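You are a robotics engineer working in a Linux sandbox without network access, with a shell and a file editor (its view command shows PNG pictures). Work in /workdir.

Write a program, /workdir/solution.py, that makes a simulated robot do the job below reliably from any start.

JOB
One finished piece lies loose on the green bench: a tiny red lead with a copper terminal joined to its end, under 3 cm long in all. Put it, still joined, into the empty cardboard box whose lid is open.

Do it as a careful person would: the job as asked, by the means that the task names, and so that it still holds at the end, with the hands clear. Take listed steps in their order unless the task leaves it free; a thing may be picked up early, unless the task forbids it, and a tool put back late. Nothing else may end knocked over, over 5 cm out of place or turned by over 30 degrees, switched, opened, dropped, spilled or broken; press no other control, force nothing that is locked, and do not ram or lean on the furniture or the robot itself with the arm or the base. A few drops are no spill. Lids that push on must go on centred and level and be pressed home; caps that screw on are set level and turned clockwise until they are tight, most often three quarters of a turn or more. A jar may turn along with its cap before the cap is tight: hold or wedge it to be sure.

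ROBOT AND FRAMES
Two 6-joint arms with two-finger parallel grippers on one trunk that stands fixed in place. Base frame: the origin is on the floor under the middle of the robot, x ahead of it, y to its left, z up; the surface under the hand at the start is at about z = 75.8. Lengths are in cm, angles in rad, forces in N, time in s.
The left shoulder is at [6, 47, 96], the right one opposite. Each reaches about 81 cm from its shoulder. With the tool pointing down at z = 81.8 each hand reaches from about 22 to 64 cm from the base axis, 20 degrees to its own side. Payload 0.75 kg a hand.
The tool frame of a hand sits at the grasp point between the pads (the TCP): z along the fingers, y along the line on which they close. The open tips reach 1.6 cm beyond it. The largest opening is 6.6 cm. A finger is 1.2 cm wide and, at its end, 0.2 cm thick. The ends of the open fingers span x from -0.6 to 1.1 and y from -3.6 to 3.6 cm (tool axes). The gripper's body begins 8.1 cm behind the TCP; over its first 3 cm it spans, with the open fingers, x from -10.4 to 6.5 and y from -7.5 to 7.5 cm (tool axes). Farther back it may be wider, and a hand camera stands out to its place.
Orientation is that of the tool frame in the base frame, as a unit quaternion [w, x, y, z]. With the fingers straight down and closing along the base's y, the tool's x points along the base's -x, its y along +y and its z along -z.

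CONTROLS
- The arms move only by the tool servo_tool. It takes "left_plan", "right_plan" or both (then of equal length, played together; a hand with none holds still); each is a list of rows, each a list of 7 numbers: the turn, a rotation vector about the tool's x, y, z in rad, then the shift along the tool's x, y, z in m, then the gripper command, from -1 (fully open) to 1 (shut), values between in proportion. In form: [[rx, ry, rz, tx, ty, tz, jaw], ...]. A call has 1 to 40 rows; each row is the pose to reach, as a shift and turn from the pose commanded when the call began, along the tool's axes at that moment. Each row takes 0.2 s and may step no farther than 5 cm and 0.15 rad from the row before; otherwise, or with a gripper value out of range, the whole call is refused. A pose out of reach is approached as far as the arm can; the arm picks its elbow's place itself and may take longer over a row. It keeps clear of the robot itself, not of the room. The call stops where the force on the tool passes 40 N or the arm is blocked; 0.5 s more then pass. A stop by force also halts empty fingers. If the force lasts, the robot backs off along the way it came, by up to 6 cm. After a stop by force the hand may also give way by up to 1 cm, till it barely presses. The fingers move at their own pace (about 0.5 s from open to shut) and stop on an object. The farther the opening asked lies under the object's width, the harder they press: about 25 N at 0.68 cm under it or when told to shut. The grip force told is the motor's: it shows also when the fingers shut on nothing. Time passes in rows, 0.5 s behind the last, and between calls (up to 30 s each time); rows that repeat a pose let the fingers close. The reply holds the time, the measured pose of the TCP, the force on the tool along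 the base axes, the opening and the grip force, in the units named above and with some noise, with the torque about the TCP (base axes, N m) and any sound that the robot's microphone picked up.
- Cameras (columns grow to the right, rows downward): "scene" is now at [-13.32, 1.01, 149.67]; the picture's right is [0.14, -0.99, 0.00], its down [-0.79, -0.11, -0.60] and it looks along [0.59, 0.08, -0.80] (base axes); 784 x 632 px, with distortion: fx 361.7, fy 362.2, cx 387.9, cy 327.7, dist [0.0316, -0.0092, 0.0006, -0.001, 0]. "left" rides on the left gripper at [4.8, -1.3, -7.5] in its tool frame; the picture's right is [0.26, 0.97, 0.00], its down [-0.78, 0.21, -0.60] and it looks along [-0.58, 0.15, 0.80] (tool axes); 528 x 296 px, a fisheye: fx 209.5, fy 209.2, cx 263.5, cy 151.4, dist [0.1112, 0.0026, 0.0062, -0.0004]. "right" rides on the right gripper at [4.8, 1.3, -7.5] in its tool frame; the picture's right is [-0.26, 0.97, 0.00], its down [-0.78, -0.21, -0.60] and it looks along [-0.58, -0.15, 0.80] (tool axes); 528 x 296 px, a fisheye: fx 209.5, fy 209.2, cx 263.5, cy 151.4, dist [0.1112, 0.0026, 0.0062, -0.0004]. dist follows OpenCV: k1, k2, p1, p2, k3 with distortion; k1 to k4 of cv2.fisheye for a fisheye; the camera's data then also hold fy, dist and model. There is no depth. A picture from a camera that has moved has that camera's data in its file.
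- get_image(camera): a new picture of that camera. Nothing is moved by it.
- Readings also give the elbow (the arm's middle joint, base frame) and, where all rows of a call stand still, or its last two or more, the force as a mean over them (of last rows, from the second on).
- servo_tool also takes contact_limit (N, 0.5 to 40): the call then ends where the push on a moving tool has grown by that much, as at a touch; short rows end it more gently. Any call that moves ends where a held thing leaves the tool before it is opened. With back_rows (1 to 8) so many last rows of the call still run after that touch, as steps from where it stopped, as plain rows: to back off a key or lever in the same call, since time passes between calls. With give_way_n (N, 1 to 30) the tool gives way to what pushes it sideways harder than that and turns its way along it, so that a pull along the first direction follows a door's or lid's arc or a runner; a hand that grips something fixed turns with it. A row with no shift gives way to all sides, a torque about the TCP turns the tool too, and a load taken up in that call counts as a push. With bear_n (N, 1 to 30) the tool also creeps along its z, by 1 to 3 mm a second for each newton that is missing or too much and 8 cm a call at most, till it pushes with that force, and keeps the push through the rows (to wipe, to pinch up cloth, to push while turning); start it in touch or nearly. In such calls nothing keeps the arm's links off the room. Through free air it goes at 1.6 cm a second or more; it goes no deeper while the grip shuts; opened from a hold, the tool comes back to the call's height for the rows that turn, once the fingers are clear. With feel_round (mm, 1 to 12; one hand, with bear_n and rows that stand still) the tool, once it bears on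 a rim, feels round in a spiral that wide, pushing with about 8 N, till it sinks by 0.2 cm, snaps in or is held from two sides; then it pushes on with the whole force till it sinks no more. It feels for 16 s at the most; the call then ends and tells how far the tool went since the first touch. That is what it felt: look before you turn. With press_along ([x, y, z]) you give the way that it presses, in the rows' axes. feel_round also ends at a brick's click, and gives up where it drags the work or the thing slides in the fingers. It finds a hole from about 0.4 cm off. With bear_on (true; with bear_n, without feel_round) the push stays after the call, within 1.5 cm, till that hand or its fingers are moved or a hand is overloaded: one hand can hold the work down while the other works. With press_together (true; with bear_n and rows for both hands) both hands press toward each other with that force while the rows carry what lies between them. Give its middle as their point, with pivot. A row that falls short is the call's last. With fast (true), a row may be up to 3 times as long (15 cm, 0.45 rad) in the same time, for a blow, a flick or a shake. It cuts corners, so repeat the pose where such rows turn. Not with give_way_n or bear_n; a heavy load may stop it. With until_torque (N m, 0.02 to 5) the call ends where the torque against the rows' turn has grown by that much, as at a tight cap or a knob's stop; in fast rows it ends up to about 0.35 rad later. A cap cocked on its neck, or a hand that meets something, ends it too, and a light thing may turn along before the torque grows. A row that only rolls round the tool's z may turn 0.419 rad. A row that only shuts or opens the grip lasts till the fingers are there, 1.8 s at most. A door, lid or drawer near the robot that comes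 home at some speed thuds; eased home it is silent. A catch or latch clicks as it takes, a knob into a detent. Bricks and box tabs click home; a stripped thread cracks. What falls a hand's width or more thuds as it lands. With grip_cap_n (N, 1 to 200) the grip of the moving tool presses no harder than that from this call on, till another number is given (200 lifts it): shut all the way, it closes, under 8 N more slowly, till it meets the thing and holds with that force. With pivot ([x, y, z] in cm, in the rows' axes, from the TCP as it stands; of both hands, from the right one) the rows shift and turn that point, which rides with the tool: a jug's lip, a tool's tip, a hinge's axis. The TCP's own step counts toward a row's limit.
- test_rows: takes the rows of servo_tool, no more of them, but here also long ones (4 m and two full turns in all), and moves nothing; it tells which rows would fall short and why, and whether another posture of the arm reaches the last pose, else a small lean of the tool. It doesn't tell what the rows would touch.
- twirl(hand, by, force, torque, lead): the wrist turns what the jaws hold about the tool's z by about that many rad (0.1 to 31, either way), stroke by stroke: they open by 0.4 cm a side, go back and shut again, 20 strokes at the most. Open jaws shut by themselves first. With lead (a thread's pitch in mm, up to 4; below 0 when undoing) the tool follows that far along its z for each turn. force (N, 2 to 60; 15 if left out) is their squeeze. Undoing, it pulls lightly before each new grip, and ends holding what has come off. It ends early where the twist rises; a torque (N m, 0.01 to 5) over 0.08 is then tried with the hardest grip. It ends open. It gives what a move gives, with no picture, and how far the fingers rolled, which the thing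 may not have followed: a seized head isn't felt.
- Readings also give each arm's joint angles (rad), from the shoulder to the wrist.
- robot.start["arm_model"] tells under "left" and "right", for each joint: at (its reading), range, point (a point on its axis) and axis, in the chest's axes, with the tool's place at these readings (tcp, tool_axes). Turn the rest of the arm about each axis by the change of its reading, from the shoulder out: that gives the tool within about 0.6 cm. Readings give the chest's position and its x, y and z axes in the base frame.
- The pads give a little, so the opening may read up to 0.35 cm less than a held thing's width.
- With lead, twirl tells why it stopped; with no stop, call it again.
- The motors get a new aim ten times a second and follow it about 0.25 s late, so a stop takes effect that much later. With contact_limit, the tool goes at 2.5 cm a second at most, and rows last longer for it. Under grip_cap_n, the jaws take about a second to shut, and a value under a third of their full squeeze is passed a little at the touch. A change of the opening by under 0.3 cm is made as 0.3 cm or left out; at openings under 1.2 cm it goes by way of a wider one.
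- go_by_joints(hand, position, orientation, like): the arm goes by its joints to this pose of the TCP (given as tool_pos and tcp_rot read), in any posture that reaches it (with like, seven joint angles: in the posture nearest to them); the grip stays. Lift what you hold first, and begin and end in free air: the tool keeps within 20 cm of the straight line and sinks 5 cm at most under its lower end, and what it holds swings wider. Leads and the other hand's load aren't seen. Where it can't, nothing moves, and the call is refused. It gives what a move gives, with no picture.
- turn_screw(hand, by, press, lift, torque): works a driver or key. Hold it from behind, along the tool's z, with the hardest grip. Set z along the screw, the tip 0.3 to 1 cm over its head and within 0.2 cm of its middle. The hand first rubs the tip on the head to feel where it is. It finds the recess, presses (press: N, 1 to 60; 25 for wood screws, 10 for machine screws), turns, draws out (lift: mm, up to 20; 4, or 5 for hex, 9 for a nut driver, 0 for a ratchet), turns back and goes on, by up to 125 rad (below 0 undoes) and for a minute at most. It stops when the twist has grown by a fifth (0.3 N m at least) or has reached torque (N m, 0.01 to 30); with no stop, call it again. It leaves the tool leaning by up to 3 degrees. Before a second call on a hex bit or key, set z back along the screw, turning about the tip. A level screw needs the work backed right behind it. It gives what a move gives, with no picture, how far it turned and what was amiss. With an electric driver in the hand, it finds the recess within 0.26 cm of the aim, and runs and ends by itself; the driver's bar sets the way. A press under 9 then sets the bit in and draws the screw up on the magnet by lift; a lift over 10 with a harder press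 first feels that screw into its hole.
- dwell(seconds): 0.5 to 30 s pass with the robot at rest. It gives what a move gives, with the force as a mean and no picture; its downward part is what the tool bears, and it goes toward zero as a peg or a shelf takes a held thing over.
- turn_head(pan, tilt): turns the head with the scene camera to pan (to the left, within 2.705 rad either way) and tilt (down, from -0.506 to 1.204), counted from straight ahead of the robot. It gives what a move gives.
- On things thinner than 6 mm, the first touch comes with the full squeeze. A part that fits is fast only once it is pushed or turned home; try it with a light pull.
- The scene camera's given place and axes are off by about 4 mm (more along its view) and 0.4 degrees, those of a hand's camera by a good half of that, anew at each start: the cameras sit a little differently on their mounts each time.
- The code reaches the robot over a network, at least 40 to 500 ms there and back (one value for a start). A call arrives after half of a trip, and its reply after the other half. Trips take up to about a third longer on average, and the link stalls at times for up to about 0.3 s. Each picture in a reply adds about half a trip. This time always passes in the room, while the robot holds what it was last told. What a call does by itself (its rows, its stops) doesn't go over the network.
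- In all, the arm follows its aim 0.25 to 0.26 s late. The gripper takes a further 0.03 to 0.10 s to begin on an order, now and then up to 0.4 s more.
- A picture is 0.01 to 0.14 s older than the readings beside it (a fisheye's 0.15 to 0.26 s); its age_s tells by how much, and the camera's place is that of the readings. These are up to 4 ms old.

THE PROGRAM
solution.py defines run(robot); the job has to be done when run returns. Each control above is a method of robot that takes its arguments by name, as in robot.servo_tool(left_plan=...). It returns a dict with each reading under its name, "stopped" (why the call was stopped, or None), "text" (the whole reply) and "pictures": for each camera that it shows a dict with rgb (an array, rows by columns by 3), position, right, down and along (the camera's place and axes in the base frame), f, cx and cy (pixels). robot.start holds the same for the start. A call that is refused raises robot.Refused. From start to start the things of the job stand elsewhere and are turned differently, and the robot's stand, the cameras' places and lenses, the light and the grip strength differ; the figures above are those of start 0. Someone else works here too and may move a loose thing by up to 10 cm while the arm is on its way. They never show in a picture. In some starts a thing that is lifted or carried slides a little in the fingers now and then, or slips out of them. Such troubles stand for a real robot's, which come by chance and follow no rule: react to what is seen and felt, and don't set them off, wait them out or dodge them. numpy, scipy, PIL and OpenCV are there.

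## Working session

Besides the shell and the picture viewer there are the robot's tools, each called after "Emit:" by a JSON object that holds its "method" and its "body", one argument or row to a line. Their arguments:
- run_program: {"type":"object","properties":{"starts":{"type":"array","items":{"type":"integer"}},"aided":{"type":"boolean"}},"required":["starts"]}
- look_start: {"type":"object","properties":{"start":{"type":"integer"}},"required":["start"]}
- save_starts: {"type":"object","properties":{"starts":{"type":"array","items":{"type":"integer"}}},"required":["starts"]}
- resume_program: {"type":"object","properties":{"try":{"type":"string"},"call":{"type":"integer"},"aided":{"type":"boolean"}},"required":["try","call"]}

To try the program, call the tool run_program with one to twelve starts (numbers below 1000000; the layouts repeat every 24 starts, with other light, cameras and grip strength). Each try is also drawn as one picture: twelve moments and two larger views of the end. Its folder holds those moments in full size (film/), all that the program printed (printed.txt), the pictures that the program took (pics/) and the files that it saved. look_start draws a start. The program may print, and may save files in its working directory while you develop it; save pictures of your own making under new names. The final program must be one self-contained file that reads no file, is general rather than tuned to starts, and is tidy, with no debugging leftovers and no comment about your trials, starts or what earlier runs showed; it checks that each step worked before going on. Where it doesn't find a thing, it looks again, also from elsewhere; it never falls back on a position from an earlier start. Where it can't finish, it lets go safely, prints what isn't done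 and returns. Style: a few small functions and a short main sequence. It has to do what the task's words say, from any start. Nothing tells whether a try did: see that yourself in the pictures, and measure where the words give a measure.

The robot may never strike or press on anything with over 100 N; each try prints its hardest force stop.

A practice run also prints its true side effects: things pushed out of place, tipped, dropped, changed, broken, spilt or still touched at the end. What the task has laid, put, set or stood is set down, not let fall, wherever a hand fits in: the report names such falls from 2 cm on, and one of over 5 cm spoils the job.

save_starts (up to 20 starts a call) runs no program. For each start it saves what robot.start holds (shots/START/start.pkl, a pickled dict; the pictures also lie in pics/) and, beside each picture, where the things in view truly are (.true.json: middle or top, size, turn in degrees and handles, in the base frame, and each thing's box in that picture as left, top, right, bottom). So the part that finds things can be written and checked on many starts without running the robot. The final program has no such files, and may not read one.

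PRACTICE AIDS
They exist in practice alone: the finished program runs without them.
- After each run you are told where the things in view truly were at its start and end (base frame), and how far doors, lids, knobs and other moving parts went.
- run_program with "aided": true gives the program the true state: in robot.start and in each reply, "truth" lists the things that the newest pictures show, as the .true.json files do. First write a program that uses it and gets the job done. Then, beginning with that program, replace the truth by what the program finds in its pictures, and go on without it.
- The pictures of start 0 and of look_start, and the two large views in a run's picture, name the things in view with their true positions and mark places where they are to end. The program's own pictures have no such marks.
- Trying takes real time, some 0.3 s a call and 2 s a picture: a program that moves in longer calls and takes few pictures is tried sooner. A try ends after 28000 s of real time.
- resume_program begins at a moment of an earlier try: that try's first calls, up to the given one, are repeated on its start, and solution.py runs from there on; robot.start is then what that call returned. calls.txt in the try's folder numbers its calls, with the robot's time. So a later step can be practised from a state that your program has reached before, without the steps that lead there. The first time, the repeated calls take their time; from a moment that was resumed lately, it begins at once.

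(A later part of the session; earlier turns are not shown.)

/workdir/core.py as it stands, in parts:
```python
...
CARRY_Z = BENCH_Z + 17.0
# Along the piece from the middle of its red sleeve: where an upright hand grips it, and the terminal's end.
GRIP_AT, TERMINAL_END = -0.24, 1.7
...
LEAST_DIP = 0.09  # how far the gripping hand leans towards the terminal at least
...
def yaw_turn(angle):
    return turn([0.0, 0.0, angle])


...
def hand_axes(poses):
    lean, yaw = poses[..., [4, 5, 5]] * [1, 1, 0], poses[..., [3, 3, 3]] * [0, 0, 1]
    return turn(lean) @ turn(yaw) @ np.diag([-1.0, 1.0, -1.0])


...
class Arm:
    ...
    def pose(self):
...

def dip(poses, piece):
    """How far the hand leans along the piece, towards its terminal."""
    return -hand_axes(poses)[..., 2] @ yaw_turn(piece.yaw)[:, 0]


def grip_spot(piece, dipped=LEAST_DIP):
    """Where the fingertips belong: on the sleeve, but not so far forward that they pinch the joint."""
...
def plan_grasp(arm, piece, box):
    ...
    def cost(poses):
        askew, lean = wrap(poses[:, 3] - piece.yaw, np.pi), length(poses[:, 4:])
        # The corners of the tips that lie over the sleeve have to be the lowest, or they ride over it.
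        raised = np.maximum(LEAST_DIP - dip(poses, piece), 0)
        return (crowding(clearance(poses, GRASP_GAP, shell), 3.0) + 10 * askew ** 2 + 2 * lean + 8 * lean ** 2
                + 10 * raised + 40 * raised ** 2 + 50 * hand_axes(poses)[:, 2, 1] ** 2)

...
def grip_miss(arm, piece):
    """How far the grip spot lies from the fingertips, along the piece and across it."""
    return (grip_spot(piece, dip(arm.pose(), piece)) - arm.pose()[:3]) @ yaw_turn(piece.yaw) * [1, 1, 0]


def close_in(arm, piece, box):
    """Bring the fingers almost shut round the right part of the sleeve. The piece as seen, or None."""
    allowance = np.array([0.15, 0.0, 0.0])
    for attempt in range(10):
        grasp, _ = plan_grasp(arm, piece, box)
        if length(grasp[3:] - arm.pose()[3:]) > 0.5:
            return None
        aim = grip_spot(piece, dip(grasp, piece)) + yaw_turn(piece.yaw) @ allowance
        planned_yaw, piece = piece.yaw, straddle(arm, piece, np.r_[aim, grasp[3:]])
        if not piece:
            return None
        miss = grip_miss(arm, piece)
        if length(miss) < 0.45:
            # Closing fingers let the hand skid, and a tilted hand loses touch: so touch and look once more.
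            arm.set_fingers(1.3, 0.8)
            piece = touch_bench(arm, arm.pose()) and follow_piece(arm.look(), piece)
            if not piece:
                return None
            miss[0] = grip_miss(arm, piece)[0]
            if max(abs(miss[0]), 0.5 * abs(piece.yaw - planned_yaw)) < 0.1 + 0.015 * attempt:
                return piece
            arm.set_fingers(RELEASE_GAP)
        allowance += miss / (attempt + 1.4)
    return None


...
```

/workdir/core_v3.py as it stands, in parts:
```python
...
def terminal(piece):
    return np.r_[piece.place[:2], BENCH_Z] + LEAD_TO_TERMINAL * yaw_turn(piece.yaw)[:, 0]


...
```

```bash
cd /workdir && cat > t22.py <<'E'
import glob,re,sys,numpy as np
R=[];L=[]
for d in sorted(glob.glob('runs/0[34]*')):
    try: f=open(d+'/lines.txt')
    except: continue
    for l in f:
        m=re.match(r'(\d+) (\w) at (\S+) (\S+) sk (\S+) dip (\S+) side (\S+) n (\d+) (\S+)/(\S+) legs (\d+) \|(.*)',l)
        if not m: continue
        R.append([float(m[i]) for i in (3,4,5,6,7,8,9,11)]+['pop' in m[12]]); L.append((d[5:],l.strip()))
R=np.array(R); print(len(R), sorted({x[0][:3] for x in L}))
for name,s in (('upright',(R[:,3]<16)&(abs(R[:,4])<7)),('side',(R[:,3]<16)&(abs(R[:,4])>=7)),('steep',(R[:,3]>=16)&(abs(R[:,2])<8)),('skewed',(R[:,3]>=16)&(abs(R[:,2])>=8))):
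    print(name,s.sum())
    for lo,hi in ((-1,-0.5),(-0.5,-0.42),(-0.42,-0.35),(-0.35,-0.28),(-0.28,-0.21),(-0.21,-0.14),(-0.14,-0.07),(-0.07,0.3)):
        t=s&(R[:,0]>=lo)&(R[:,0]<hi)
        if t.any(): print('   ',lo,hi,t.sum(),'pops',int(R[t,8].sum()))
for r,l in zip(R,L):
    if r[8]: print(*l)
E
python t22.py; sed -n 460,490p core.py; cat exp10_tail.py
```

```text
276 ['042', '043']
upright 179
    -1 -0.5 11 pops 1
    -0.5 -0.42 8 pops 0
    -0.42 -0.35 23 pops 0
    -0.35 -0.28 39 pops 0
    -0.28 -0.21 42 pops 1
    -0.21 -0.14 28 pops 1
    -0.14 -0.07 13 pops 0
    -0.07 0.3 15 pops 2
side 35
    -0.42 -0.35 4 pops 1
    -0.35 -0.28 16 pops 0
    -0.28 -0.21 6 pops 0
    -0.21 -0.14 9 pops 1
steep 36
    -0.5 -0.42 2 pops 0
    -0.42 -0.35 9 pops 1
    -0.35 -0.28 16 pops 0
    -0.28 -0.21 6 pops 0
    -0.21 -0.14 3 pops 0
skewed 26
    -0.5 -0.42 2 pops 2
    -0.42 -0.35 5 pops 1
    -0.35 -0.28 10 pops 0
    -0.28 -0.21 8 pops 0
    -0.21 -0.14 1 pops 0
042_start503 4 l at -0.25 0.03 sk 1 dip 11 side 0 n 2 0.24/15 legs 0 |-|pop|-|-|-
042_start505 8 r at 0.02 0.21 sk -3 dip 5 side -0 n 2 0.32/8 legs 8 |-|pop,snap|-|-|-
042_start505 10 r at -0.04 0.02 sk 1 dip 5 side -0 n 4 0.29/7 legs 2 |-|-|-|pop, thud, thud|-
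042_start510 11 r at -0.51 0.11 sk 11 dip 5 side 1 n 2 0.29/9 legs 0 |-|-|pop|-|-
043_start528 10 l at -0.36 0.26 sk 15 dip 22 side -1 n 11 0.25/13 legs 0 |-|-|-|-|pop skewed
043_start529 9 r at -0.39 0.05 sk -1 dip 26 side -0 n 8 0.27/10 legs 0 |-|-|-|-|pop steep
043_start536 13 r at -0.15 -0.04 sk 4 dip 5 side -0 n 10 0.27/9 legs 0 |-|-|pop|-|- flip
043_start539 2 r at -0.36 -0.16 sk 3 dip 8 side 13 n 2 0.25/8 legs 0 |-|pop|-|-|- sideways
043_start546 7 r at -0.43 -0.04 sk 9 dip 23 side -0 n 8 0.32/9 legs 0 |-|-|-|-|pop skewed
043_start559 2 r at -0.20 -0.20 sk 3 dip 8 side 13 n 5 0.26/8 legs 0 |pop,snap|-|-|-|- sideways
043_start563 16 r at -0.43 0.01 sk -19 dip 21 side 0 n 6 0.24/9 legs 0 |-|pop|-|-|- skewed
            self.doubt = FULL_DOUBT
        return None

    def align_to_box(self, box):
        """Correct the hand's pose by the outline of the box. False if it isn't where it should be."""
        raw = picture(self.robot, self.side)
        border, pixel = card_border(raw), 1 / raw["f"]

        def misses(error):
            return outline_misses(box, self.corrected(raw, error)["position"], border @ turn(error[:3]).T)

        border = border[np.abs(misses(self.error)) < 0.2]
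        error, doubt, _ = estimate(misses, self.error, self.doubt, np.array([16, 8, 4, 2]) * pixel)
        matched = np.abs(misses(error)) < 2.5 * pixel
        if matched.sum() < max(50, 0.5 * len(border)) or np.any(np.abs(error) > 4 * HAND_SPREAD):
            return False
        self.error, self.doubt = error, doubt
        return True


# ---------------------------------------------------------------- planning

def box_shell(box):
    """Points on the walls and the lid of the box."""
    across, along = np.linspace(-HALF_WIDTH, HALF_WIDTH, 10), np.linspace(-HALF_LENGTH, HALF_LENGTH, 16)
    heights, up_lid = [2.5, 4.5, RIM], np.linspace(1, LID_LENGTH, 15)
    walls = np.r_[lattice(across[[0, -1]], along, heights), lattice(across, along[[0, -1]], heights)]
    lid = np.r_[lattice(across[::3], up_lid, [0]), lattice(across, [LID_LENGTH], [0, FLAP])]
    return from_box(box, np.r_[walls, from_lid(lid)])




# ================================================================ endurance experiment
import pickle
np.set_printoptions(suppress=True, precision=2, linewidth=200)
class _Proxy:
    def __init__(s, r): s.r = r; s.start = r.start; s.Refused = r.Refused; s.sounds = []; s.truth = {}; s.touches = 0
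    def __getattr__(s, n):
        def call(**k):
            r = getattr(s.r, n)(**k)
            if 'truth' in r: s.truth = {x['name'].split()[-1]: x for x in r['truth'] or []}
            if r.get('heard'): s.sounds.append(r['heard'])
            if r.get('stopped'): s.sounds.append('STOP ' + r['stopped'][30:60])
            s.touches += 'bear_n' in k
            return r
        return call
    def take(s):
        x, s.sounds = s.sounds, []
        return ','.join(x) or '-'
_P = []; _look = Arm.look
def _l(arm):
    p = _look(arm); _P.append((p, arm.pose(), arm.reading('finger_gap'))); return p
Arm.look = _l

_C = {}; _plan = plan_grasp
def plan_grasp(arm, piece, box):
    g, c = _plan(arm, piece, box)
    if not _C: return g, c
    A = yaw_turn(piece.yaw + _C['skew']); t = g.copy(); ahead = bearing(arm.wrist(g))
    t[3] = ahead + wrap(piece.yaw + _C['skew'] + (0 if _C['flip'] else np.pi) - ahead)
    t[4:] = _C['dip'] * A[:2, 1] + _C['side'] * A[:2, 0]
    if length(arm.wrist(t)) > 58.5: t[4:] = _C['dip'] * A[:2, 1] - _C['side'] * A[:2, 0]
    ok = length(arm.wrist(t)) < 58.8 and clearance(t[None], 2, box_shell(box))[0] > 1.0 and abs(t[3] - ahead) < 2.75
    _C['used'] = _C['name'] if ok else 'planned'
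    return (t, c) if ok else (g, c)

def run(robot):
    global GRIP_AT
    robot = _Proxy(robot)
    arms = [Arm(robot, side) for side in SHOULDERS]
    rng = np.random.default_rng(int(abs(robot.start['left_tool_pos'][0] * 1000 + robot.start['right_tool_pos'][1] * 100)) + SEED)
    log = []; lines = []; k = 0; home = None
    try:
      for attempt in range(5):
        for arm in arms: park(arm)
        box, piece = survey(robot, None)
        if not piece: lines.append('lost'); return
        _C.clear(); arm = choose_arm(arms, piece, box); flip = FLIP(piece, box); CHOOSE(rng, k, flip)
        arm.gap = GRASP_GAP
        for height in (17, 11.0, 7.5):
            grasp, _ = plan_grasp(arm, piece, box)
            piece = arm.settle(grasp, height, 1.0) and arm.align_to_piece(piece)
            if not piece: lines.append('moved'); break
        while piece and k < CYCLES:
            CHOOSE(rng, k, flip)
            arm.gap = GRASP_GAP
            piece = find_piece(arm.look(), piece.place, 5, 0.04)
            if not piece: lines.append('unseen'); break
            if home is None: home, home_yaw = piece.place, piece.yaw
            grasp, _ = plan_grasp(arm, piece, box)
            robot.touches = 0; del _P[:]
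            arm.settle(grasp, 4.0, 1.0)
            piece = arm.align_to_piece(piece)
            seen = piece and close_in(arm, piece, box)
            if not seen: lines.append('close_in failed after %d touches' % robot.touches); break
            pose = arm.pose(); ax = hand_axes(pose); A = yaw_turn(seen.yaw); off = (pose[:3] - seen.place) @ A
            s0 = robot.take()
            grip(arm, seen); fr = '%.2f/%.0f' % (arm.reading('finger_gap'), arm.reading('grasp_force'))
            s1 = robot.take()
            withdraw(arm, BENCH_Z + (19 if flip else 5))
            arm.look(); s2 = robot.take()
            a = arm.pose(); w = arm.wrist(a); b = a.copy(); b[:2] -= 6 * unit(w[:2]); b[3] -= np.sign(a[3] - bearing(w)) * 1.0
            b[4:] += 0.3 * unit(np.cross(w, [0, 0, 1]))[:2]
            legs = 0
            while legs < LEGS * flip and not arm.parted and arm.holds():
                arm.move((b, a)[legs % 2]); legs += 1
            s3 = robot.take(); arm.look()
            back = pose.copy(); back[3] += np.clip(wrap(home_yaw - pose[3], np.pi), -0.3, 0.3); back[:2] += np.clip(home - seen.place, -1, 1)[:2]
            if not arm.parted:
                flip and arm.settle(back, 5.0, 0.6); arm.settle(back, 2.0, 0.4)
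                for _ in range(3):
                    if arm.pose()[2] > BENCH_Z + 0.8: arm.move(arm.at_height(back, BENCH_Z + 0.55), step=0.7)
                arm.set_fingers(RELEASE_GAP)
                arm.gap = GRASP_GAP
                withdraw(arm, BENCH_Z + 5)
            s4 = robot.take()
            lines.append('%d %s at %.2f %.2f sk %.0f dip %.0f side %.0f n %d %s legs %d |%s|%s|%s|%s|%s' % (k, arm.side[0], off[0], off[1], np.degrees(wrap(pose[3] - seen.yaw, np.pi)), np.degrees(dip(pose, seen)), np.degrees(ax[2, 1]), robot.touches, fr, legs, s0, s1, s2, s3, s4) + ' ' + _C['used'])
            k += 1; log.append((lines[-1], _P[-4:]))
            if arm.parted: return
        if k == CYCLES: return
    finally:
        pickle.dump(log, open('log.pkl', 'wb')); open('lines.txt', 'w').write('\n'.join(lines) + '\n'); print(k, 'cycles')
        robot.turn_head(pan=-2.5, tilt=0.0); robot.get_image(camera='scene')
```

```bash
cd /workdir && python t16.py 037 2>&1 | tail -30; python t16.py 036 2>&1 | tail -14; cat t16.py; diff core_v9.py core.py
```

```text
start177 -0.59/0.06(skid 0.31/-0.05) 0.08/-0.36(skid 0.10/0.28) *0.28/-0.10 0.11/-0.17(skid -0.03/0.26) *0.19/-0.19 -0.10/0.08(skid -0.01/0.12) *-0.01/-0.14
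start201 -0.17/-0.23(skid 0.01/0.23) *-0.28/-0.10 -0.03/0.13(skid -0.00/0.09) *0.01/-0.14
start284 0.13/-0.20(skid -0.29/0.22) *0.43/-0.13 -0.35/0.00(skid -0.22/0.11) *-0.09/0.17
start308 -0.07/-0.29(skid -0.24/0.25) *0.14/-0.03 -0.29/-0.12(skid -0.10/0.30) *0.05/0.27
start33 -0.15/-0.51(skid -0.16/0.58) -0.17/0.15(skid 0.07/0.22) *-0.18/0.14
start332 -0.06/-0.20(skid -0.17/0.20) *0.34/-0.06 -0.44/-0.19(skid -0.06/0.36) *-0.44/-0.17 -0.11/0.06(skid -0.17/0.18) *-0.01/0.02
start356 -0.47/-0.35(skid 0.27/0.29) *-0.19/0.14 0.11/-0.17(skid -0.23/0.33) *0.38/0.08 0.05/0.04(skid -0.21/0.27) *0.23/0.08 0.02/0.15(skid -0.28/0.18) *0.25/-0.03 -0.58/0.03(skid 0.13/0.19) -0.20/0.03(skid -0.16/0.14) *-0.02/-0.21
start380 0.18/-0.28(skid -0.29/0.36) *0.44/0.36 -0.18/0.15(skid -0.19/0.06) *0.03/0.05
start404 0.32/-0.30(skid -0.34/0.35) *0.50/0.25 -0.27/0.14(skid -0.17/0.10) *0.02/-0.08
start428 -0.24/0.68(skid 0.02/-0.54) -0.15/-0.76(skid -0.00/0.25) -0.20/0.08(skid 0.02/-0.24) *-0.19/-0.02
start44 0.40/-0.24(skid -0.56/0.26) *0.18/0.02 -0.08/0.02(skid -0.19/0.25) *0.12/0.31 -0.22/0.08(skid -0.18/0.19) *0.07/-0.05 -0.20/0.02(skid -0.14/0.23) *-0.01/0.02
start68 0.25/-0.32(skid -0.29/0.33) -0.04/-0.04(skid -0.38/0.29) *0.18/-0.03 -0.42/-0.03(skid -0.17/0.22) *-0.25/0.10 -0.23/-0.12(skid -0.31/0.38) *0.20/0.11 -0.44/0.15(skid -0.16/0.13) *-0.13/-0.04
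start0 -0.39/0.08(skid 0.16/-0.02) *-0.09/0.12
start116 0.16/-0.23(skid -0.24/0.21) *0.14/0.14 0.13/0.02(skid -0.25/0.23) *0.02/0.22
start16 -0.45/0.14(skid 0.13/-0.11) *-0.26/-0.08 -0.25/-0.30(skid 0.09/0.18) *-0.11/-0.12
start212 0.25/-0.19(skid -0.30/0.23) *0.43/0.06 -0.58/0.00(skid -0.14/0.20) 0.58/-0.12(skid -0.20/0.28) -0.10/0.07(skid -0.49/0.22) *0.05/0.13
start3 -0.32/0.17(skid 0.12/-0.10) *-0.07/0.23
start33 0.20/-0.62(skid -0.42/0.65) -0.40/0.44(skid -0.02/0.02) -0.56/0.03(skid 0.28/0.27) -0.34/0.25(skid 0.21/0.07) *-0.23/0.09 -0.41/0.13(skid 0.30/0.08) *-0.30/0.03 -0.08/0.10(skid 0.07/0.07) *0.06/-0.04
start44 0.23/-0.29(skid -0.43/0.32) *0.20/0.10 0.04/-0.02(skid -0.19/0.31) *0.43/0.19 0.09/0.16(skid -0.37/0.16) *0.53/0.16 -0.58/-0.06(skid -0.13/0.24) -0.12/-0.05(skid -0.34/0.35) *0.53/0.08 -0.36/-0.02(skid -0.35/0.35) *-0.25/-0.04 -0.17/0.10(skid -0.38/0.28) *0.88/0.04 -0.51/0.17(skid -0.45/0.21) -0.50/-0.06(skid -0.28/0.29) -0.45/0.08(skid -0.21/0.22) *0.42/-0.08 -0.27/0.18(skid 0.03/-0.17) *-0.12/0.19
start57 -0.17/-0.13(skid -0.07/0.09) *-0.13/0.06
start68 0.52/-0.24(skid -0.35/0.23) -0.34/-0.09(skid -0.35/0.26) *-0.43/0.02 -0.72/-0.01(skid 0.19/0.22) -0.03/-0.05(skid -0.25/0.29) *0.31/-0.04 -0.17/-0.07(skid -0.35/0.27) *0.43/0.15 -0.49/0.02(skid -0.24/0.15) -0.16/-0.05(skid -0.31/0.25) *1.01/0.29 -0.37/0.07(skid -0.40/0.14) *-0.22/0.15
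start7 -0.19/-0.08(skid 0.02/0.07) *-0.12/-0.17
import re,sys,glob,numpy as np
from core import *
for d in sorted(glob.glob(f'runs/{sys.argv[1]}_*')):
    L=[l for l in open(d+'/trace.txt') if 'truth' not in l]; out=[]
    for i,l in enumerate(L):
        m=re.match(r'#\d+ move_bear_n\((\w+), \[(.*?)\]\) -> \w+ off \[(.*?)\].*gap (\S+)/',l)
        if m and 'follow_piece' in L[i+2]:
            g=np.array(m[2].split(),float); off=np.array(m[3].split(),float); pose=g+off; pose[3:]=np.radians(pose[3:])
            a=np.array(re.search(r'touch_bench\(\w+, \[(.*?)\]',L[i+1])[1].split(),float)
            f=re.search(r'-> Piece\((\S+),(\S+),yaw (\S+)\)',L[i+2])
            if not f: out.append('None'); continue
            pc=Piece(np.array([float(f[1]),float(f[2]),76.2]),np.radians(float(f[3])))
            miss=(grip_spot(pc,dip(pose,pc))-pose[:3])@yaw_turn(pc.yaw); sk=(pose[:3]-a[:3])@yaw_turn(pc.yaw)
            out.append(('*%.2f/%.2f'%(*miss[:2],)) if float(m[4])<1.5 else '%.2f/%.2f(skid %.2f/%.2f)'%(*miss[:2],*sk[:2]))
    print(d[9:],' '.join(out))
19c19
< GRIP_AT, TERMINAL_END = -0.1, 1.7
---
> GRIP_AT, TERMINAL_END = -0.24, 1.7
295a296
>     red *= 120 / (blur(top[..., 1], 0.08 / step) + 20)  # so that a shaded sleeve outdoes a bright terminal
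297c298
<     _, labels = cv2.connectedComponents(np.uint8(red > 0.6 * red.flat[peak]))
---
>     _, labels = cv2.connectedComponents(np.uint8(red > 0.55 * red.flat[peak]))
536c537
<     return np.r_[piece.place[:2], BENCH_Z] + (GRIP_AT - 0.4 * dipped) * yaw_turn(piece.yaw)[:, 0]
---
>     return np.r_[piece.place[:2], BENCH_Z] + (GRIP_AT - 0.2 * dipped) * yaw_turn(piece.yaw)[:, 0]
668c669
< def close_in(arm, piece, grasp):
---
> def close_in(arm, piece, box):
671a673,675
>         grasp, _ = plan_grasp(arm, piece, box)
>         if length(grasp[3:] - arm.pose()[3:]) > 0.5:
>             return None
673c677
<         piece = straddle(arm, piece, np.r_[aim, grasp[3:]])
---
>         planned_yaw, piece = piece.yaw, straddle(arm, piece, np.r_[aim, grasp[3:]])
681,682c685,686
<             if not piece or abs(grip_miss(arm, piece)[0]) < 0.1 + 0.015 * attempt:
<                 return piece
---
>             if not piece:
>                 return None
683a688,689
>             if max(abs(miss[0]), 0.5 * abs(piece.yaw - planned_yaw)) < 0.1 + 0.015 * attempt:
>                 return piece
705c711
<     piece = close_in(arm, piece, grasp)
---
>     piece = close_in(arm, piece, box)
```

```bash
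cd /workdir && cat t20.py; cat chk.py; timeout 500 python t20.py
```

```text
from core import *
import core,boxm,pickle,geo,sys
from multiprocessing import Pool
class R:
    def __init__(s,k): s.start=pickle.load(open(f'shots/{k}/start.pkl','rb'))
def one(s):
    b=Box(*boxm.true_box(s)); piece=find_piece(geo.load(f'shots/{s}/pics/000_scene.png'))
    if piece is None: return f'{s} hidden'
    arms=[Arm(R(s),side) for side in SHOULDERS]
    arm=choose_arm(arms,piece,b)
    g,cg=plan_grasp(arm,piece,b); ax=hand_axes(g)
    return f'{s:2d} {arm.side[0]} c{cg:4.1f} sk{np.degrees(wrap(g[3]-piece.yaw)):4.0f} dip{np.degrees(dip(g,piece)):3.0f} side{np.degrees(ax[2,1]):3.0f} room{clearance(g[None],GRASP_GAP,box_shell(b))[0]:4.1f}'
if __name__=='__main__':
    r=Pool(2).map(one,range(24))
    for i in range(0,24,3): print(' | '.join(r[i:i+3]))
import sys,glob,re,ast,numpy as np,core
for d in sorted(glob.glob(f'runs/{sys.argv[1]}_*'),key=lambda s:int(s.split('start')[1])):
    L=open(d+'/trace.txt').read().split('\n'); last={}; rel=None; out=[]
    for i,l in enumerate(L):
        if l.strip().startswith('truth'):
            t={x[0]:x for x in ast.literal_eval(l.strip()[6:])}
            last.update({k:(v,i) for k,v in t.items()})
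            if 'terminal' in t and 'lead' in t: both=(t,i)
        if 'set_fingers' in l and ', 1.30)' in l: rel=(l,dict(last))
        if 'SOUND' in l or 'STOP' in l: out.append(l.strip()[:90])
    b=last['box'][0]; box=core.Box(b[1][0],b[1][1],np.radians(b[2]))
    t,i=both
    T,Ld=np.array(t['terminal'][1]),np.array(t['lead'][1])
    m=re.search(r'at \[(.*?)\] gap (\S+)',rel[0]); 
    dips=[l for l in L if 'plan_release' in l][-1].split('->')[1]
    ins=[l.split('->')[1].strip() for l in L if 'shows_piece_inside' in l]
    print(d[5:],'term',core.to_box(box,T).round(1),'dist %.2f'%np.linalg.norm(T-Ld),'(line %d/%d)'%(i,len(L)),'rel z',m.group(1).split()[2],'gap',m.group(2),'touch',sum('touch_bench' in l for l in L),'cost',dips.split(',')[-1],ins,out)
 0 l c 0.8 sk 178 dip  8 side -3 room 8.6 |  1 r c 0.3 sk 180 dip  5 side  0 room 4.9 |  2 r c 0.3 sk 180 dip  5 side  0 room 3.7
 3 l c 1.1 sk-174 dip 10 side -3 room 2.3 |  4 r c 0.2 sk-180 dip  5 side  0 room 3.2 |  5 r c 1.2 sk 178 dip  7 side  4 room 1.9
 6 r c 0.7 sk-174 dip  5 side  2 room 2.3 |  7 r c 0.2 sk-180 dip  5 side -0 room 7.1 |  8 r c 0.6 sk  -0 dip  5 side -0 room 3.0
 9 l c 5.1 sk-167 dip 25 side  1 room 1.1 | 10 r c 0.2 sk-180 dip  5 side -0 room 3.9 | 11 r c 0.2 sk 180 dip  5 side -0 room16.3
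12 r c 1.3 sk-171 dip  5 side  3 room 2.0 | 13 r c 0.3 sk 180 dip  5 side  1 room 2.7 | 14 l c 1.0 sk 178 dip  9 side -3 room 3.5
15 r c 0.3 sk 180 dip  6 side  0 room 2.8 | 16 l c 2.2 sk 178 dip 10 side  5 room 1.5 | 17 r c 0.2 sk 180 dip  5 side  0 room 4.1
18 r c 0.2 sk-180 dip  5 side -0 room 4.7 | 19 l c 0.9 sk 177 dip  8 side -3 room 5.0 | 20 l c 6.0 sk-164 dip 24 side  1 room 0.7
21 r c 0.2 sk-180 dip  5 side  0 room 5.4 | 22 r c 0.4 sk-177 dip  5 side  1 room 2.6 | 23 l c 1.3 sk   2 dip 12 side  0 room 2.6
```

```bash
cd /workdir && cp core.py core_v10.py && python - <<'E'
s=open('core.py').read()
def rep(a,b):
    global s
    assert s.count(a)==1,a
    s=s.replace(a,b)
rep("where an upright hand grips it, and","where the hand grips it, and")
rep("GRIP_AT, TERMINAL_END = -0.24, 1.7","GRIP_AT, TERMINAL_END = -0.25, 1.7")
rep('''def dip(poses, piece):
    """How far the hand leans along the piece, towards its terminal."""
    return -hand_axes(poses)[..., 2] @ yaw_turn(piece.yaw)[:, 0]


def grip_spot(piece, dipped=LEAST_DIP):''','''def grip_spot(piece):''')
rep("(GRIP_AT - 0.2 * dipped) * yaw_turn","GRIP_AT * yaw_turn")
rep('''        raised = np.maximum(LEAST_DIP - dip(poses, piece), 0)
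''','''        raised = np.maximum(LEAST_DIP + hand_axes(poses)[..., 2] @ yaw_turn(piece.yaw)[:, 0], 0)
''')
rep("(grip_spot(piece, dip(arm.pose(), piece)) - arm.pose()[:3])","(grip_spot(piece) - arm.pose()[:3])")
rep("aim = grip_spot(piece, dip(grasp, piece)) + yaw_turn(piece.yaw) @ allowance","aim = grasp[:3] + yaw_turn(piece.yaw) @ allowance")
open('core.py','w').write(s)
E
grep -n "dip" core.py; awk 'length>120' core.py; python -c "import core" && cp core.py solution.py && wc -l solution.py; python -m pyflakes core.py 2>&1 | head
```

```text
420:        """Swing up about the shoulder by its slack. Drawn back without that, the hand first dips."""
811 solution.py
python3.13: No module named pyflakes
```

Emit:
{"method": "run_program", "body": {
  "starts": [1008,1009,1010,1011,1012,1013,1014,1015,1016,1017,1018,1019]
}}

```text
start 1008: the program ran to its end; ended at 327 s after 250 calls; force stops 0; side effects: none; picture: runs/044_start1008/film.png
truly, at the start (base frame, cm): packing box middle [42.7, 19.5, 79.2], turned -12.0 degrees; joined red lead middle [38.1, -4.9, 76.2], turned 0.0 degrees; packing box lid middle [45.6, 33.5, 86.4], turned to 150.0 degrees (shut 0.0, open 150.0); power bank middle [35.5, 37.0, 77.1], turned -98.0 degrees; parts scale tare button middle [58.4, 5.5, 77.9], slid to -0.0 (shut 0.0, open 0.2); earphone cord middle [46.1, 36.2, 76.1]; used blue glove middle [46.7, 47.0, 81.3]; teal scrap pail middle [46.4, 47.4, 81.3], turned -90.0 degrees; earphone middle [39.3, 46.2, 76.7], turned -85.0 degrees; parts scoop middle [66.0, -15.0, 77.6], turned 0.0 degrees; tea bottle cap middle [53.3, 60.7, 93.3], turned -162.0 degrees; parts scale middle [67.0, 11.0, 76.9], turned -90.0 degrees
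truly, at the end (base frame, cm): joined copper terminal middle [42.0, 21.4, 76.7], turned 27.0 degrees; packing box middle [42.8, 19.7, 79.2], turned -12.0 degrees; packing box lid middle [45.7, 33.7, 86.4], turned to 150.0 degrees (shut 0.0, open 150.0); power bank middle [35.5, 37.0, 77.1], turned -98.0 degrees; used blue glove middle [46.7, 47.0, 81.3]; earphone middle [39.3, 46.2, 76.7], turned -85.0 degrees; teal scrap pail middle [46.4, 47.4, 81.3], turned -90.0 degrees; tea bottle cap middle [53.3, 60.7, 93.3], turned -162.0 degrees; earphone cord middle [46.1, 36.2, 76.1]; phone middle [40.6, 59.8, 76.4], turned -102.0 degrees; joined red lead middle [43.1, 21.2, 76.6], turned -13.0 degrees; tea bottle middle [53.3, 60.7, 85.0], turned -162.0 degrees
truly, parts that move: packing box lid turns from 0 (shut) to 150 (open) degrees: 150 at the start, 150 to 150 on the way, 150 at the end; parts scale tare button slides from 0 (shut) to 2 (open) mm: -0 at the start, -0 to -0 on the way, -0 at the end
The piece lies in the box.

start 1009: the program ran to its end; ended at 87 s after 77 calls; force stops 0; side effects: none; picture: runs/044_start1009/film.png
truly, at the start (base frame, cm): packing box middle [37.4, 8.5, 79.2], turned -6.0 degrees; joined red lead middle [33.1, -9.9, 76.2], turned 0.0 degrees; packing box lid middle [39.0, 22.7, 86.4], turned to 150.0 degrees (shut 0.0, open 150.0); parts scoop middle [61.0, -20.0, 77.6], turned 0.0 degrees; parts scale tare button middle [53.4, 0.5, 77.9], slid to -0.0 (shut 0.0, open 0.2); power bank middle [30.5, 32.0, 77.1], turned -98.0 degrees; earphone cord middle [41.1, 31.2, 76.1]; parts scale middle [62.0, 6.0, 76.9], turned -90.0 degrees; used blue glove middle [41.7, 42.0, 81.3]; earphone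 jack middle [51.6, 25.0, 76.3], turned -90.0 degrees; teal scrap pail middle [41.4, 42.4, 81.3], turned -90.0 degrees; earphone middle [34.3, 41.2, 76.7], turned -85.0 degrees
truly, at the end (base frame, cm): packing box middle [37.4, 8.5, 79.2], turned -6.0 degrees; used blue glove middle [41.7, 42.0, 81.3]; packing box lid middle [39.0, 22.7, 86.4], turned to 150.0 degrees (shut 0.0, open 150.0); tea bottle cap middle [48.3, 55.7, 93.3], turned -162.0 degrees; power bank middle [30.5, 32.0, 77.1], turned -98.0 degrees; teal scrap pail middle [41.4, 42.4, 81.3], turned -90.0 degrees; earphone middle [34.3, 41.2, 76.7], turned -85.0 degrees; phone middle [35.6, 54.8, 76.4], turned -102.0 degrees; tea bottle middle [48.3, 55.7, 85.0], turned -162.0 degrees; earphone cord middle [41.1, 31.2, 76.1]; earphone jack middle [51.6, 25.0, 76.3], turned -90.0 degrees
truly, parts that move: packing box lid turns from 0 (shut) to 150 (open) degrees: 150 at the start, 150 to 150 on the way, 150 at the end; parts scale tare button slides from 0 (shut) to 2 (open) mm: -0 at the start, -0 to -0 on the way, -0 at the end
The piece lies in the box.

start 1010: the program ran to its end; ended at 89 s after 76 calls; force stops 0; side effects: none; picture: runs/044_start1010/film.png
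truly, at the start (base frame, cm): joined copper terminal middle [27.0, -10.0, 76.3], turned 0.0 degrees; packing box middle [35.0, 4.9, 79.2], turned -89.0 degrees; packing box lid middle [49.3, 5.1, 86.4], turned to 150.0 degrees (shut 0.0, open 150.0); parts scale tare button middle [48.4, 0.5, 77.9], slid to -0.0 (shut 0.0, open 0.2); joined red lead middle [28.1, -9.9, 76.2], turned 0.0 degrees; earphone jack middle [46.6, 25.0, 76.3], turned -90.0 degrees; parts scale middle [57.0, 6.0, 76.9], turned -90.0 degrees; earphone cord middle [36.1, 31.2, 76.1]; power bank middle [25.5, 32.0, 77.1], turned -98.0 degrees; used blue glove middle [36.7, 42.0, 81.3]; teal scrap pail middle [36.4, 42.4, 81.3], turned -90.0 degrees; parts scoop middle [56.0, -20.0, 77.6], turned 0.0 degrees; earphone middle [29.3, 41.2, 76.7], turned -85.0 degrees
truly, at the end (base frame, cm): joined copper terminal middle [33.1, 3.4, 76.7], turned 174.0 degrees; packing box middle [35.0, 4.9, 79.2], turned -89.0 degrees; tea bottle cap middle [43.3, 55.7, 93.3], turned -162.0 degrees; used blue glove middle [36.7, 42.0, 81.3]; teal scrap pail middle [36.4, 42.4, 81.3], turned -90.0 degrees; earphone middle [29.3, 41.2, 76.7], turned -85.0 degrees; power bank middle [25.5, 32.0, 77.1], turned -98.0 degrees; tea bottle middle [43.3, 55.7, 85.0], turned -162.0 degrees; phone middle [30.6, 54.8, 76.4], turned -102.0 degrees; earphone cord middle [36.1, 31.2, 76.1]; earphone jack middle [46.6, 25.0, 76.3], turned -90.0 degrees
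truly, parts that move: packing box lid turns from 0 (shut) to 150 (open) degrees: 150 at the start, 150 to 150 on the way, 150 at the end; parts scale tare button slides from 0 (shut) to 2 (open) mm: -0 at the start, -0 to -0 on the way, -0 at the end; nipper handle turns from 0 (shut) to 13 (open) degrees: -0 at the start, -0 to -0 on the way, -0 at the end
The piece lies in the box.

start 1011: the program ran to its end; ended at 59 s after 46 calls; force stops 0; side effects: none; picture: runs/044_start1011/film.png
truly, at the start (base frame, cm): packing box middle [42.0, 6.4, 79.2], turned -171.0 degrees; packing box lid middle [44.2, -7.7, 86.4], turned to 150.0 degrees (shut 0.0, open 150.0); parts scale tare button middle [53.4, 5.5, 77.9], slid to -0.0 (shut 0.0, open 0.2); power bank middle [30.5, 37.0, 77.1], turned -98.0 degrees; parts scoop middle [61.0, -15.0, 77.6], turned 0.0 degrees; earphone cord middle [41.1, 36.2, 76.1]; earphone jack middle [51.6, 30.0, 76.3], turned -90.0 degrees; parts scale middle [62.0, 11.0, 76.9], turned -90.0 degrees; used blue glove middle [41.7, 47.0, 81.3]; teal scrap pail middle [41.4, 47.4, 81.3], turned -90.0 degrees; earphone middle [34.3, 46.2, 76.7], turned -85.0 degrees
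truly, at the end (base frame, cm): packing box middle [42.0, 6.4, 79.2], turned -171.0 degrees; power bank middle [30.5, 37.0, 77.1], turned -98.0 degrees; used blue glove middle [41.7, 47.0, 81.3]; teal scrap pail middle [41.4, 47.4, 81.3], turned -90.0 degrees; earphone middle [34.3, 46.2, 76.7], turned -85.0 degrees; tea bottle cap middle [48.3, 60.7, 93.3], turned -162.0 degrees; earphone cord middle [41.1, 36.2, 76.1]; phone middle [35.6, 59.8, 76.4], turned -102.0 degrees; tea bottle middle [48.3, 60.7, 85.0], turned -162.0 degrees; earphone jack middle [51.6, 30.0, 76.3], turned -90.0 degrees; packing box lid middle [44.2, -7.7, 86.4], turned to 150.0 degrees (shut 0.0, open 150.0)
truly, parts that move: packing box lid turns from 0 (shut) to 150 (open) degrees: 150 at the start, 150 to 150 on the way, 150 at the end; parts scale tare button slides from 0 (shut) to 2 (open) mm: -0 at the start, -0 to -0 on the way, -0 at the end
The piece lies in the box.

start 1012: the program ran to its end; ended at 56 s after 47 calls; force stops 0; side effects: none; picture: runs/044_start1012/film.png
truly, at the start (base frame, cm): packing box middle [29.9, 2.8, 79.2], turned 19.0 degrees; packing box lid middle [25.2, 16.3, 86.4], turned to 150.0 degrees (shut 0.0, open 150.0); parts scale tare button middle [53.4, -4.5, 77.9], slid to -0.0 (shut 0.0, open 0.2); parts scoop middle [61.0, -25.0, 77.6], turned 0.0 degrees; power bank middle [30.5, 27.0, 77.1], turned -98.0 degrees; earphone cord middle [41.1, 26.2, 76.1]; earphone jack middle [51.6, 20.0, 76.3], turned -90.0 degrees; used blue glove middle [41.7, 37.0, 81.3]; teal scrap pail middle [41.4, 37.4, 81.3], turned -90.0 degrees; parts scale middle [62.0, 1.0, 76.9], turned -90.0 degrees
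truly, at the end (base frame, cm): packing box middle [29.9, 2.8, 79.2], turned 19.0 degrees; tea bottle cap middle [48.3, 50.7, 93.3], turned -162.0 degrees; used blue glove middle [41.7, 37.0, 81.3]; teal scrap pail middle [41.4, 37.4, 81.3], turned -90.0 degrees; packing box lid middle [25.2, 16.3, 86.4], turned to 150.0 degrees (shut 0.0, open 150.0); earphone middle [34.3, 36.2, 76.7], turned -85.0 degrees; phone middle [35.6, 49.8, 76.4], turned -102.0 degrees; power bank middle [30.5, 27.0, 77.1], turned -98.0 degrees; tea bottle middle [48.3, 50.7, 85.0], turned -162.0 degrees; earphone cord middle [41.1, 26.2, 76.1]; nipper handle middle [32.9, 68.3, 76.5], turned to -0.0 degrees (shut 0.0, open 13.0); blue wire nippers middle [33.4, 72.0, 76.5], turned -90.0 degrees
truly, parts that move: packing box lid turns from 0 (shut) to 150 (open) degrees: 150 at the start, 150 to 150 on the way, 150 at the end; parts scale tare button slides from 0 (shut) to 2 (open) mm: -0 at the start, -0 to -0 on the way, -0 at the end; nipper handle turns from 0 (shut) to 13 (open) degrees: -0 at the start, -0 to -0 on the way, -0 at the end
The piece lies in the box.

start 1013: the program ran to its end; ended at 69 s after 47 calls; force stops 0; side effects: none; picture: runs/044_start1013/film.png
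truly, at the start (base frame, cm): packing box middle [38.2, 1.3, 79.2], turned 62.0 degrees; packing box lid middle [25.6, 7.9, 86.4], turned to 150.0 degrees (shut 0.0, open 150.0); power bank middle [35.5, 32.0, 77.1], turned -98.0 degrees; earphone cord middle [46.1, 31.2, 76.1]; parts scale tare button middle [58.4, 0.5, 77.9], slid to -0.0 (shut 0.0, open 0.2); used blue glove middle [46.7, 42.0, 81.3]; earphone middle [39.3, 41.2, 76.7], turned -85.0 degrees; teal scrap pail middle [46.4, 42.4, 81.3], turned -90.0 degrees; parts scale middle [67.0, 6.0, 76.9], turned -90.0 degrees; parts scoop middle [66.0, -20.0, 77.6], turned 0.0 degrees
truly, at the end (base frame, cm): packing box middle [38.2, 1.3, 79.2], turned 62.0 degrees; power bank middle [35.5, 32.0, 77.1], turned -98.0 degrees; earphone middle [39.3, 41.2, 76.7], turned -85.0 degrees; used blue glove middle [46.7, 42.0, 81.3]; teal scrap pail middle [46.4, 42.4, 81.3], turned -90.0 degrees; tea bottle cap middle [53.3, 55.7, 93.3], turned -162.0 degrees; phone middle [40.6, 54.8, 76.4], turned -102.0 degrees; packing box lid middle [25.6, 8.0, 86.4], turned to 150.0 degrees (shut 0.0, open 150.0); earphone cord middle [46.1, 31.2, 76.1]; tea bottle middle [53.3, 55.7, 85.0], turned -162.0 degrees
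truly, parts that move: packing box lid turns from 0 (shut) to 150 (open) degrees: 150 at the start, 150 to 150 on the way, 150 at the end; parts scale tare button slides from 0 (shut) to 2 (open) mm: -0 at the start, -0 to -0 on the way, -0 at the end
The piece lies in the box.

start 1014: the program ran to its end; ended at 76 s after 66 calls; force stops 1, the hardest at 40 N; side effects: none; picture: runs/044_start1014/film.png
truly, at the start (base frame, cm): packing box middle [53.0, 1.9, 79.2], turned -35.0 degrees; packing box lid middle [61.1, 13.6, 86.4], turned to 150.0 degrees (shut 0.0, open 150.0); parts scoop middle [57.3, -36.1, 77.6], turned -45.0 degrees
truly, at the end (base frame, cm): packing box middle [53.0, 1.9, 79.2], turned -35.0 degrees
truly, parts that move: packing box lid turns from 0 (shut) to 150 (open) degrees: 150 at the start, 150 to 150 on the way, 150 at the end; parts scale tare button slides from 0 (shut) to 2 (open) mm: -0 at the start, -0 to -0 on the way, -0 at the end
The piece lies in the box.

start 1015: the program ran to its end; ended at 102 s after 61 calls; force stops 0; side effects: none; picture: runs/044_start1015/film.png
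truly, at the start (base frame, cm): joined copper terminal middle [32.0, -10.0, 76.3], turned 0.0 degrees; packing box middle [32.8, 13.1, 79.2], turned -40.0 degrees; packing box lid middle [41.9, 24.1, 86.4], turned to 150.0 degrees (shut 0.0, open 150.0); joined red lead middle [33.1, -9.9, 76.2], turned 0.0 degrees; power bank middle [30.5, 32.0, 77.1], turned -98.0 degrees; earphone cord middle [41.1, 31.2, 76.1]; used blue glove middle [41.7, 42.0, 81.3]; teal scrap pail middle [41.4, 42.4, 81.3], turned -90.0 degrees; earphone jack middle [51.6, 25.0, 76.3], turned -90.0 degrees; parts scale tare button middle [53.4, 0.5, 77.9], slid to -0.0 (shut 0.0, open 0.2); earphone middle [34.3, 41.2, 76.7], turned -85.0 degrees; parts scoop middle [61.0, -20.0, 77.6], turned 0.0 degrees; tea bottle cap middle [48.3, 55.7, 93.3], turned -162.0 degrees; parts scale middle [62.0, 6.0, 76.9], turned -90.0 degrees; tea bottle middle [48.3, 55.7, 85.0], turned -162.0 degrees; phone middle [35.6, 54.8, 76.4], turned -102.0 degrees
truly, at the end (base frame, cm): joined copper terminal middle [31.4, 13.7, 76.7], turned -39.0 degrees; packing box middle [32.8, 13.1, 79.2], turned -40.0 degrees; used blue glove middle [41.7, 42.0, 81.3]; tea bottle cap middle [48.3, 55.7, 93.3], turned -162.0 degrees; power bank middle [30.5, 32.0, 77.1], turned -98.0 degrees; teal scrap pail middle [41.4, 42.4, 81.3], turned -90.0 degrees; packing box lid middle [41.9, 24.1, 86.4], turned to 150.0 degrees (shut 0.0, open 150.0); earphone middle [34.3, 41.2, 76.7], turned -85.0 degrees; phone middle [35.6, 54.8, 76.4], turned -102.0 degrees; earphone cord middle [41.1, 31.2, 76.1]; tea bottle middle [48.3, 55.7, 85.0], turned -162.0 degrees; joined red lead middle [32.3, 13.0, 76.6], turned -39.0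 degrees; earphone jack middle [51.6, 25.0, 76.3], turned -90.0 degrees
truly, parts that move: packing box lid turns from 0 (shut) to 150 (open) degrees: 150 at the start, 150 to 150 on the way, 150 at the end; parts scale tare button slides from 0 (shut) to 2 (open) mm: -0 at the start, -0 to -0 on the way, -0 at the end
The piece lies in the box.

start 1016: the program ran to its end; ended at 86 s after 62 calls; force stops 0; side effects: none; picture: runs/044_start1016/film.png
truly, at the start (base frame, cm): packing box middle [40.5, 1.7, 79.2], turned -137.0 degrees; packing box lid middle [50.3, -8.7, 86.4], turned to 150.0 degrees (shut 0.0, open 150.0); power bank middle [35.5, 27.0, 77.1], turned -98.0 degrees; parts scale tare button middle [58.4, -4.5, 77.9], slid to -0.0 (shut 0.0, open 0.2); earphone cord middle [46.1, 26.2, 76.1]; earphone jack middle [56.6, 20.0, 76.3], turned -90.0 degrees; used blue glove middle [46.7, 37.0, 81.3]; parts scale middle [67.0, 1.0, 76.9], turned -90.0 degrees; teal scrap pail middle [46.4, 37.4, 81.3], turned -90.0 degrees; earphone middle [39.3, 36.2, 76.7], turned -85.0 degrees
truly, at the end (base frame, cm): packing box middle [40.5, 1.7, 79.2], turned -137.0 degrees; tea bottle cap middle [53.3, 50.7, 93.3], turned -162.0 degrees; earphone middle [39.3, 36.2, 76.7], turned -85.0 degrees; used blue glove middle [46.7, 37.0, 81.3]; teal scrap pail middle [46.4, 37.4, 81.3], turned -90.0 degrees; power bank middle [35.5, 27.0, 77.1], turned -98.0 degrees; phone middle [40.6, 49.8, 76.4], turned -102.0 degrees; tea bottle middle [53.3, 50.7, 85.0], turned -162.0 degrees; earphone cord middle [46.1, 26.2, 76.1]; nipper handle middle [37.9, 68.3, 76.5], turned to -0.0 degrees (shut 0.0, open 13.0)
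truly, parts that move: packing box lid turns from 0 (shut) to 150 (open) degrees: 150 at the start, 150 to 150 on the way, 150 at the end; parts scale tare button slides from 0 (shut) to 2 (open) mm: -0 at the start, -0 to -0 on the way, -0 at the end; nipper handle turns from 0 (shut) to 13 (open) degrees: -0 at the start, -0 to -0 on the way, -0 at the end
The piece lies in the box.

start 1017: the program ran to its end; ended at 93 s after 80 calls; force stops 0; side effects: none; picture: runs/044_start1017/film.png
truly, at the start (base frame, cm): packing box middle [38.1, 6.7, 79.2], turned 7.0 degrees; packing box lid middle [36.4, 20.9, 86.4], turned to 150.0 degrees (shut 0.0, open 150.0); parts scale tare button middle [53.4, 5.5, 77.9], slid to -0.0 (shut 0.0, open 0.2); power bank middle [30.5, 37.0, 77.1], turned -98.0 degrees; earphone cord middle [41.1, 36.2, 76.1]; parts scale middle [62.0, 11.0, 76.9], turned -90.0 degrees; used blue glove middle [41.7, 47.0, 81.3]; teal scrap pail middle [41.4, 47.4, 81.3], turned -90.0 degrees; earphone middle [34.3, 46.2, 76.7], turned -85.0 degrees
truly, at the end (base frame, cm): joined copper terminal middle [36.6, 6.2, 76.7], turned 6.0 degrees; packing box middle [38.1, 6.7, 79.2], turned 7.0 degrees; power bank middle [30.5, 37.0, 77.1], turned -98.0 degrees; packing box lid middle [36.4, 20.9, 86.4], turned to 150.0 degrees (shut 0.0, open 150.0); used blue glove middle [41.7, 47.0, 81.3]; teal scrap pail middle [41.4, 47.4, 81.3], turned -90.0 degrees; earphone middle [34.3, 46.2, 76.7], turned -85.0 degrees; tea bottle cap middle [48.3, 60.7, 93.3], turned -162.0 degrees; earphone cord middle [41.1, 36.2, 76.1]; phone middle [35.6, 59.8, 76.4], turned -102.0 degrees; tea bottle middle [48.3, 60.7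, 85.0], turned -162.0 degrees; earphone jack middle [51.6, 30.0, 76.3], turned -90.0 degrees
truly, parts that move: packing box lid turns from 0 (shut) to 150 (open) degrees: 150 at the start, 150 to 150 on the way, 150 at the end; parts scale tare button slides from 0 (shut) to 2 (open) mm: -0 at the start, -0 to -0 on the way, -0 at the end
The piece lies in the box.

start 1018: the program ran to its end; ended at 102 s after 62 calls; force stops 0; side effects: none; picture: runs/044_start1018/film.png
truly, at the start (base frame, cm): joined copper terminal middle [27.0, -10.0, 76.3], turned 0.0 degrees; packing box middle [31.6, 5.7, 79.2], turned -82.0 degrees; packing box lid middle [45.7, 7.7, 86.4], turned to 150.0 degrees (shut 0.0, open 150.0); parts scoop middle [56.0, -20.0, 77.6], turned 0.0 degrees; parts scale tare button middle [48.4, 0.5, 77.9], slid to -0.0 (shut 0.0, open 0.2); joined red lead middle [28.1, -9.9, 76.2], turned 0.0 degrees; earphone jack middle [46.6, 25.0, 76.3], turned -90.0 degrees; earphone cord middle [36.1, 31.2, 76.1]; power bank middle [25.5, 32.0, 77.1], turned -98.0 degrees; parts scale middle [57.0, 6.0, 76.9], turned -90.0 degrees; used blue glove middle [36.7, 42.0, 81.3]; teal scrap pail middle [36.4, 42.4, 81.3], turned -90.0 degrees; earphone middle [29.3, 41.2, 76.7], turned -85.0 degrees; top right parts cabinet drawer middle [83.0, -21.6, 100.8], slid to 0.0 (shut 0.0, open 12.5); second right parts cabinet drawer middle [83.0, -21.6, 93.5], slid to 0.0 (shut 0.0, open 12.5); top third parts cabinet drawer middle [83.0, -11.9, 100.8], slid to 0.0 (shut 0.0, open 12.5)
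truly, at the end (base frame, cm): joined copper terminal middle [27.9, 4.8, 76.6], turned 100.0 degrees; packing box middle [31.6, 5.7, 79.2], turned -82.0 degrees; tea bottle cap middle [43.3, 55.7, 93.3], turned -162.0 degrees; used blue glove middle [36.7, 42.0, 81.3]; teal scrap pail middle [36.4, 42.4, 81.3], turned -90.0 degrees; earphone middle [29.3, 41.2, 76.7], turned -85.0 degrees; power bank middle [25.5, 32.0, 77.1], turned -98.0 degrees; tea bottle middle [43.3, 55.7, 85.0], turned -162.0 degrees; phone middle [30.6, 54.8, 76.4], turned -102.0 degrees; earphone cord middle [36.1, 31.2, 76.1]; earphone jack middle [46.6, 25.0, 76.3], turned -90.0 degrees
truly, parts that move: packing box lid turns from 0 (shut) to 150 (open) degrees: 150 at the start, 150 to 150 on the way, 150 at the end; parts scale tare button slides from 0 (shut) to 2 (open) mm: -0 at the start, -0 to -0 on the way, -0 at the end; top right parts cabinet drawer slides from 0 (shut) to 125 (open) mm: 0 at the start, 0 to 0 on the way, 0 at the end; second right parts cabinet drawer slides from 0 (shut) to 125 (open) mm: 0 at the start, 0 to 0 on the way, 0 at the end; top third parts cabinet drawer slides from 0 (shut) to 125 (open) mm: 0 at the start, 0 to 0 on the way, 0 at the end
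The piece lies in the box.

start 1019: the program ran to its end; ended at 55 s after 46 calls; force stops 0; side effects: none; picture: runs/044_start1019/film.png
truly, at the start (base frame, cm): joined copper terminal middle [32.0, -15.0, 76.3], turned 0.0 degrees; packing box middle [34.4, 13.2, 79.2], turned -88.0 degrees; packing box lid middle [48.7, 13.6, 86.4], turned to 150.0 degrees (shut 0.0, open 150.0); joined red lead middle [33.1, -14.9, 76.2], turned 0.0 degrees; power bank middle [30.5, 27.0, 77.1], turned -98.0 degrees; earphone cord middle [41.1, 26.2, 76.1]; parts scale tare button middle [53.4, -4.5, 77.9], slid to -0.0 (shut 0.0, open 0.2); used blue glove middle [41.7, 37.0, 81.3]; teal scrap pail middle [41.4, 37.4, 81.3], turned -90.0 degrees; earphone middle [34.3, 36.2, 76.7], turned -85.0 degrees; parts scale middle [62.0, 1.0, 76.9], turned -90.0 degrees; parts scoop middle [61.0, -25.0, 77.6], turned 0.0 degrees; tea bottle cap middle [48.3, 50.7, 93.3], turned -162.0 degrees
truly, at the end (base frame, cm): joined copper terminal middle [31.3, 15.9, 76.7], turned -97.0 degrees; packing box middle [34.4, 13.2, 79.2], turned -89.0 degrees; tea bottle cap middle [48.3, 50.7, 93.3], turned -162.0 degrees; used blue glove middle [41.7, 37.0, 81.3]; teal scrap pail middle [41.4, 37.4, 81.3], turned -90.0 degrees; earphone middle [34.3, 36.2, 76.7], turned -85.0 degrees; phone middle [35.6, 49.8, 76.4], turned -102.0 degrees; power bank middle [30.5, 27.0, 77.1], turned -98.0 degrees; tea bottle middle [48.3, 50.7, 85.0], turned -162.0 degrees; earphone cord middle [41.1, 26.2, 76.1]; joined red lead middle [32.3, 15.8, 76.5], turned -97.0 degrees; nipper handle middle [32.9, 68.3, 76.5], turned to -0.0 degrees (shut 0.0, open 13.0);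 packing box lid middle [48.7, 13.6, 86.4], turned to 150.0 degrees (shut 0.0, open 150.0); blue wire nippers middle [33.4, 72.0, 76.5], turned -90.0 degrees
truly, parts that move: packing box lid turns from 0 (shut) to 150 (open) degrees: 150 at the start, 150 to 150 on the way, 150 at the end; parts scale tare button slides from 0 (shut) to 2 (open) mm: -0 at the start, -0 to -0 on the way, -0 at the end; nipper handle turns from 0 (shut) to 13 (open) degrees: -0 at the start, -0 to -0 on the way, -0 at the end
The piece lies in the box.
```

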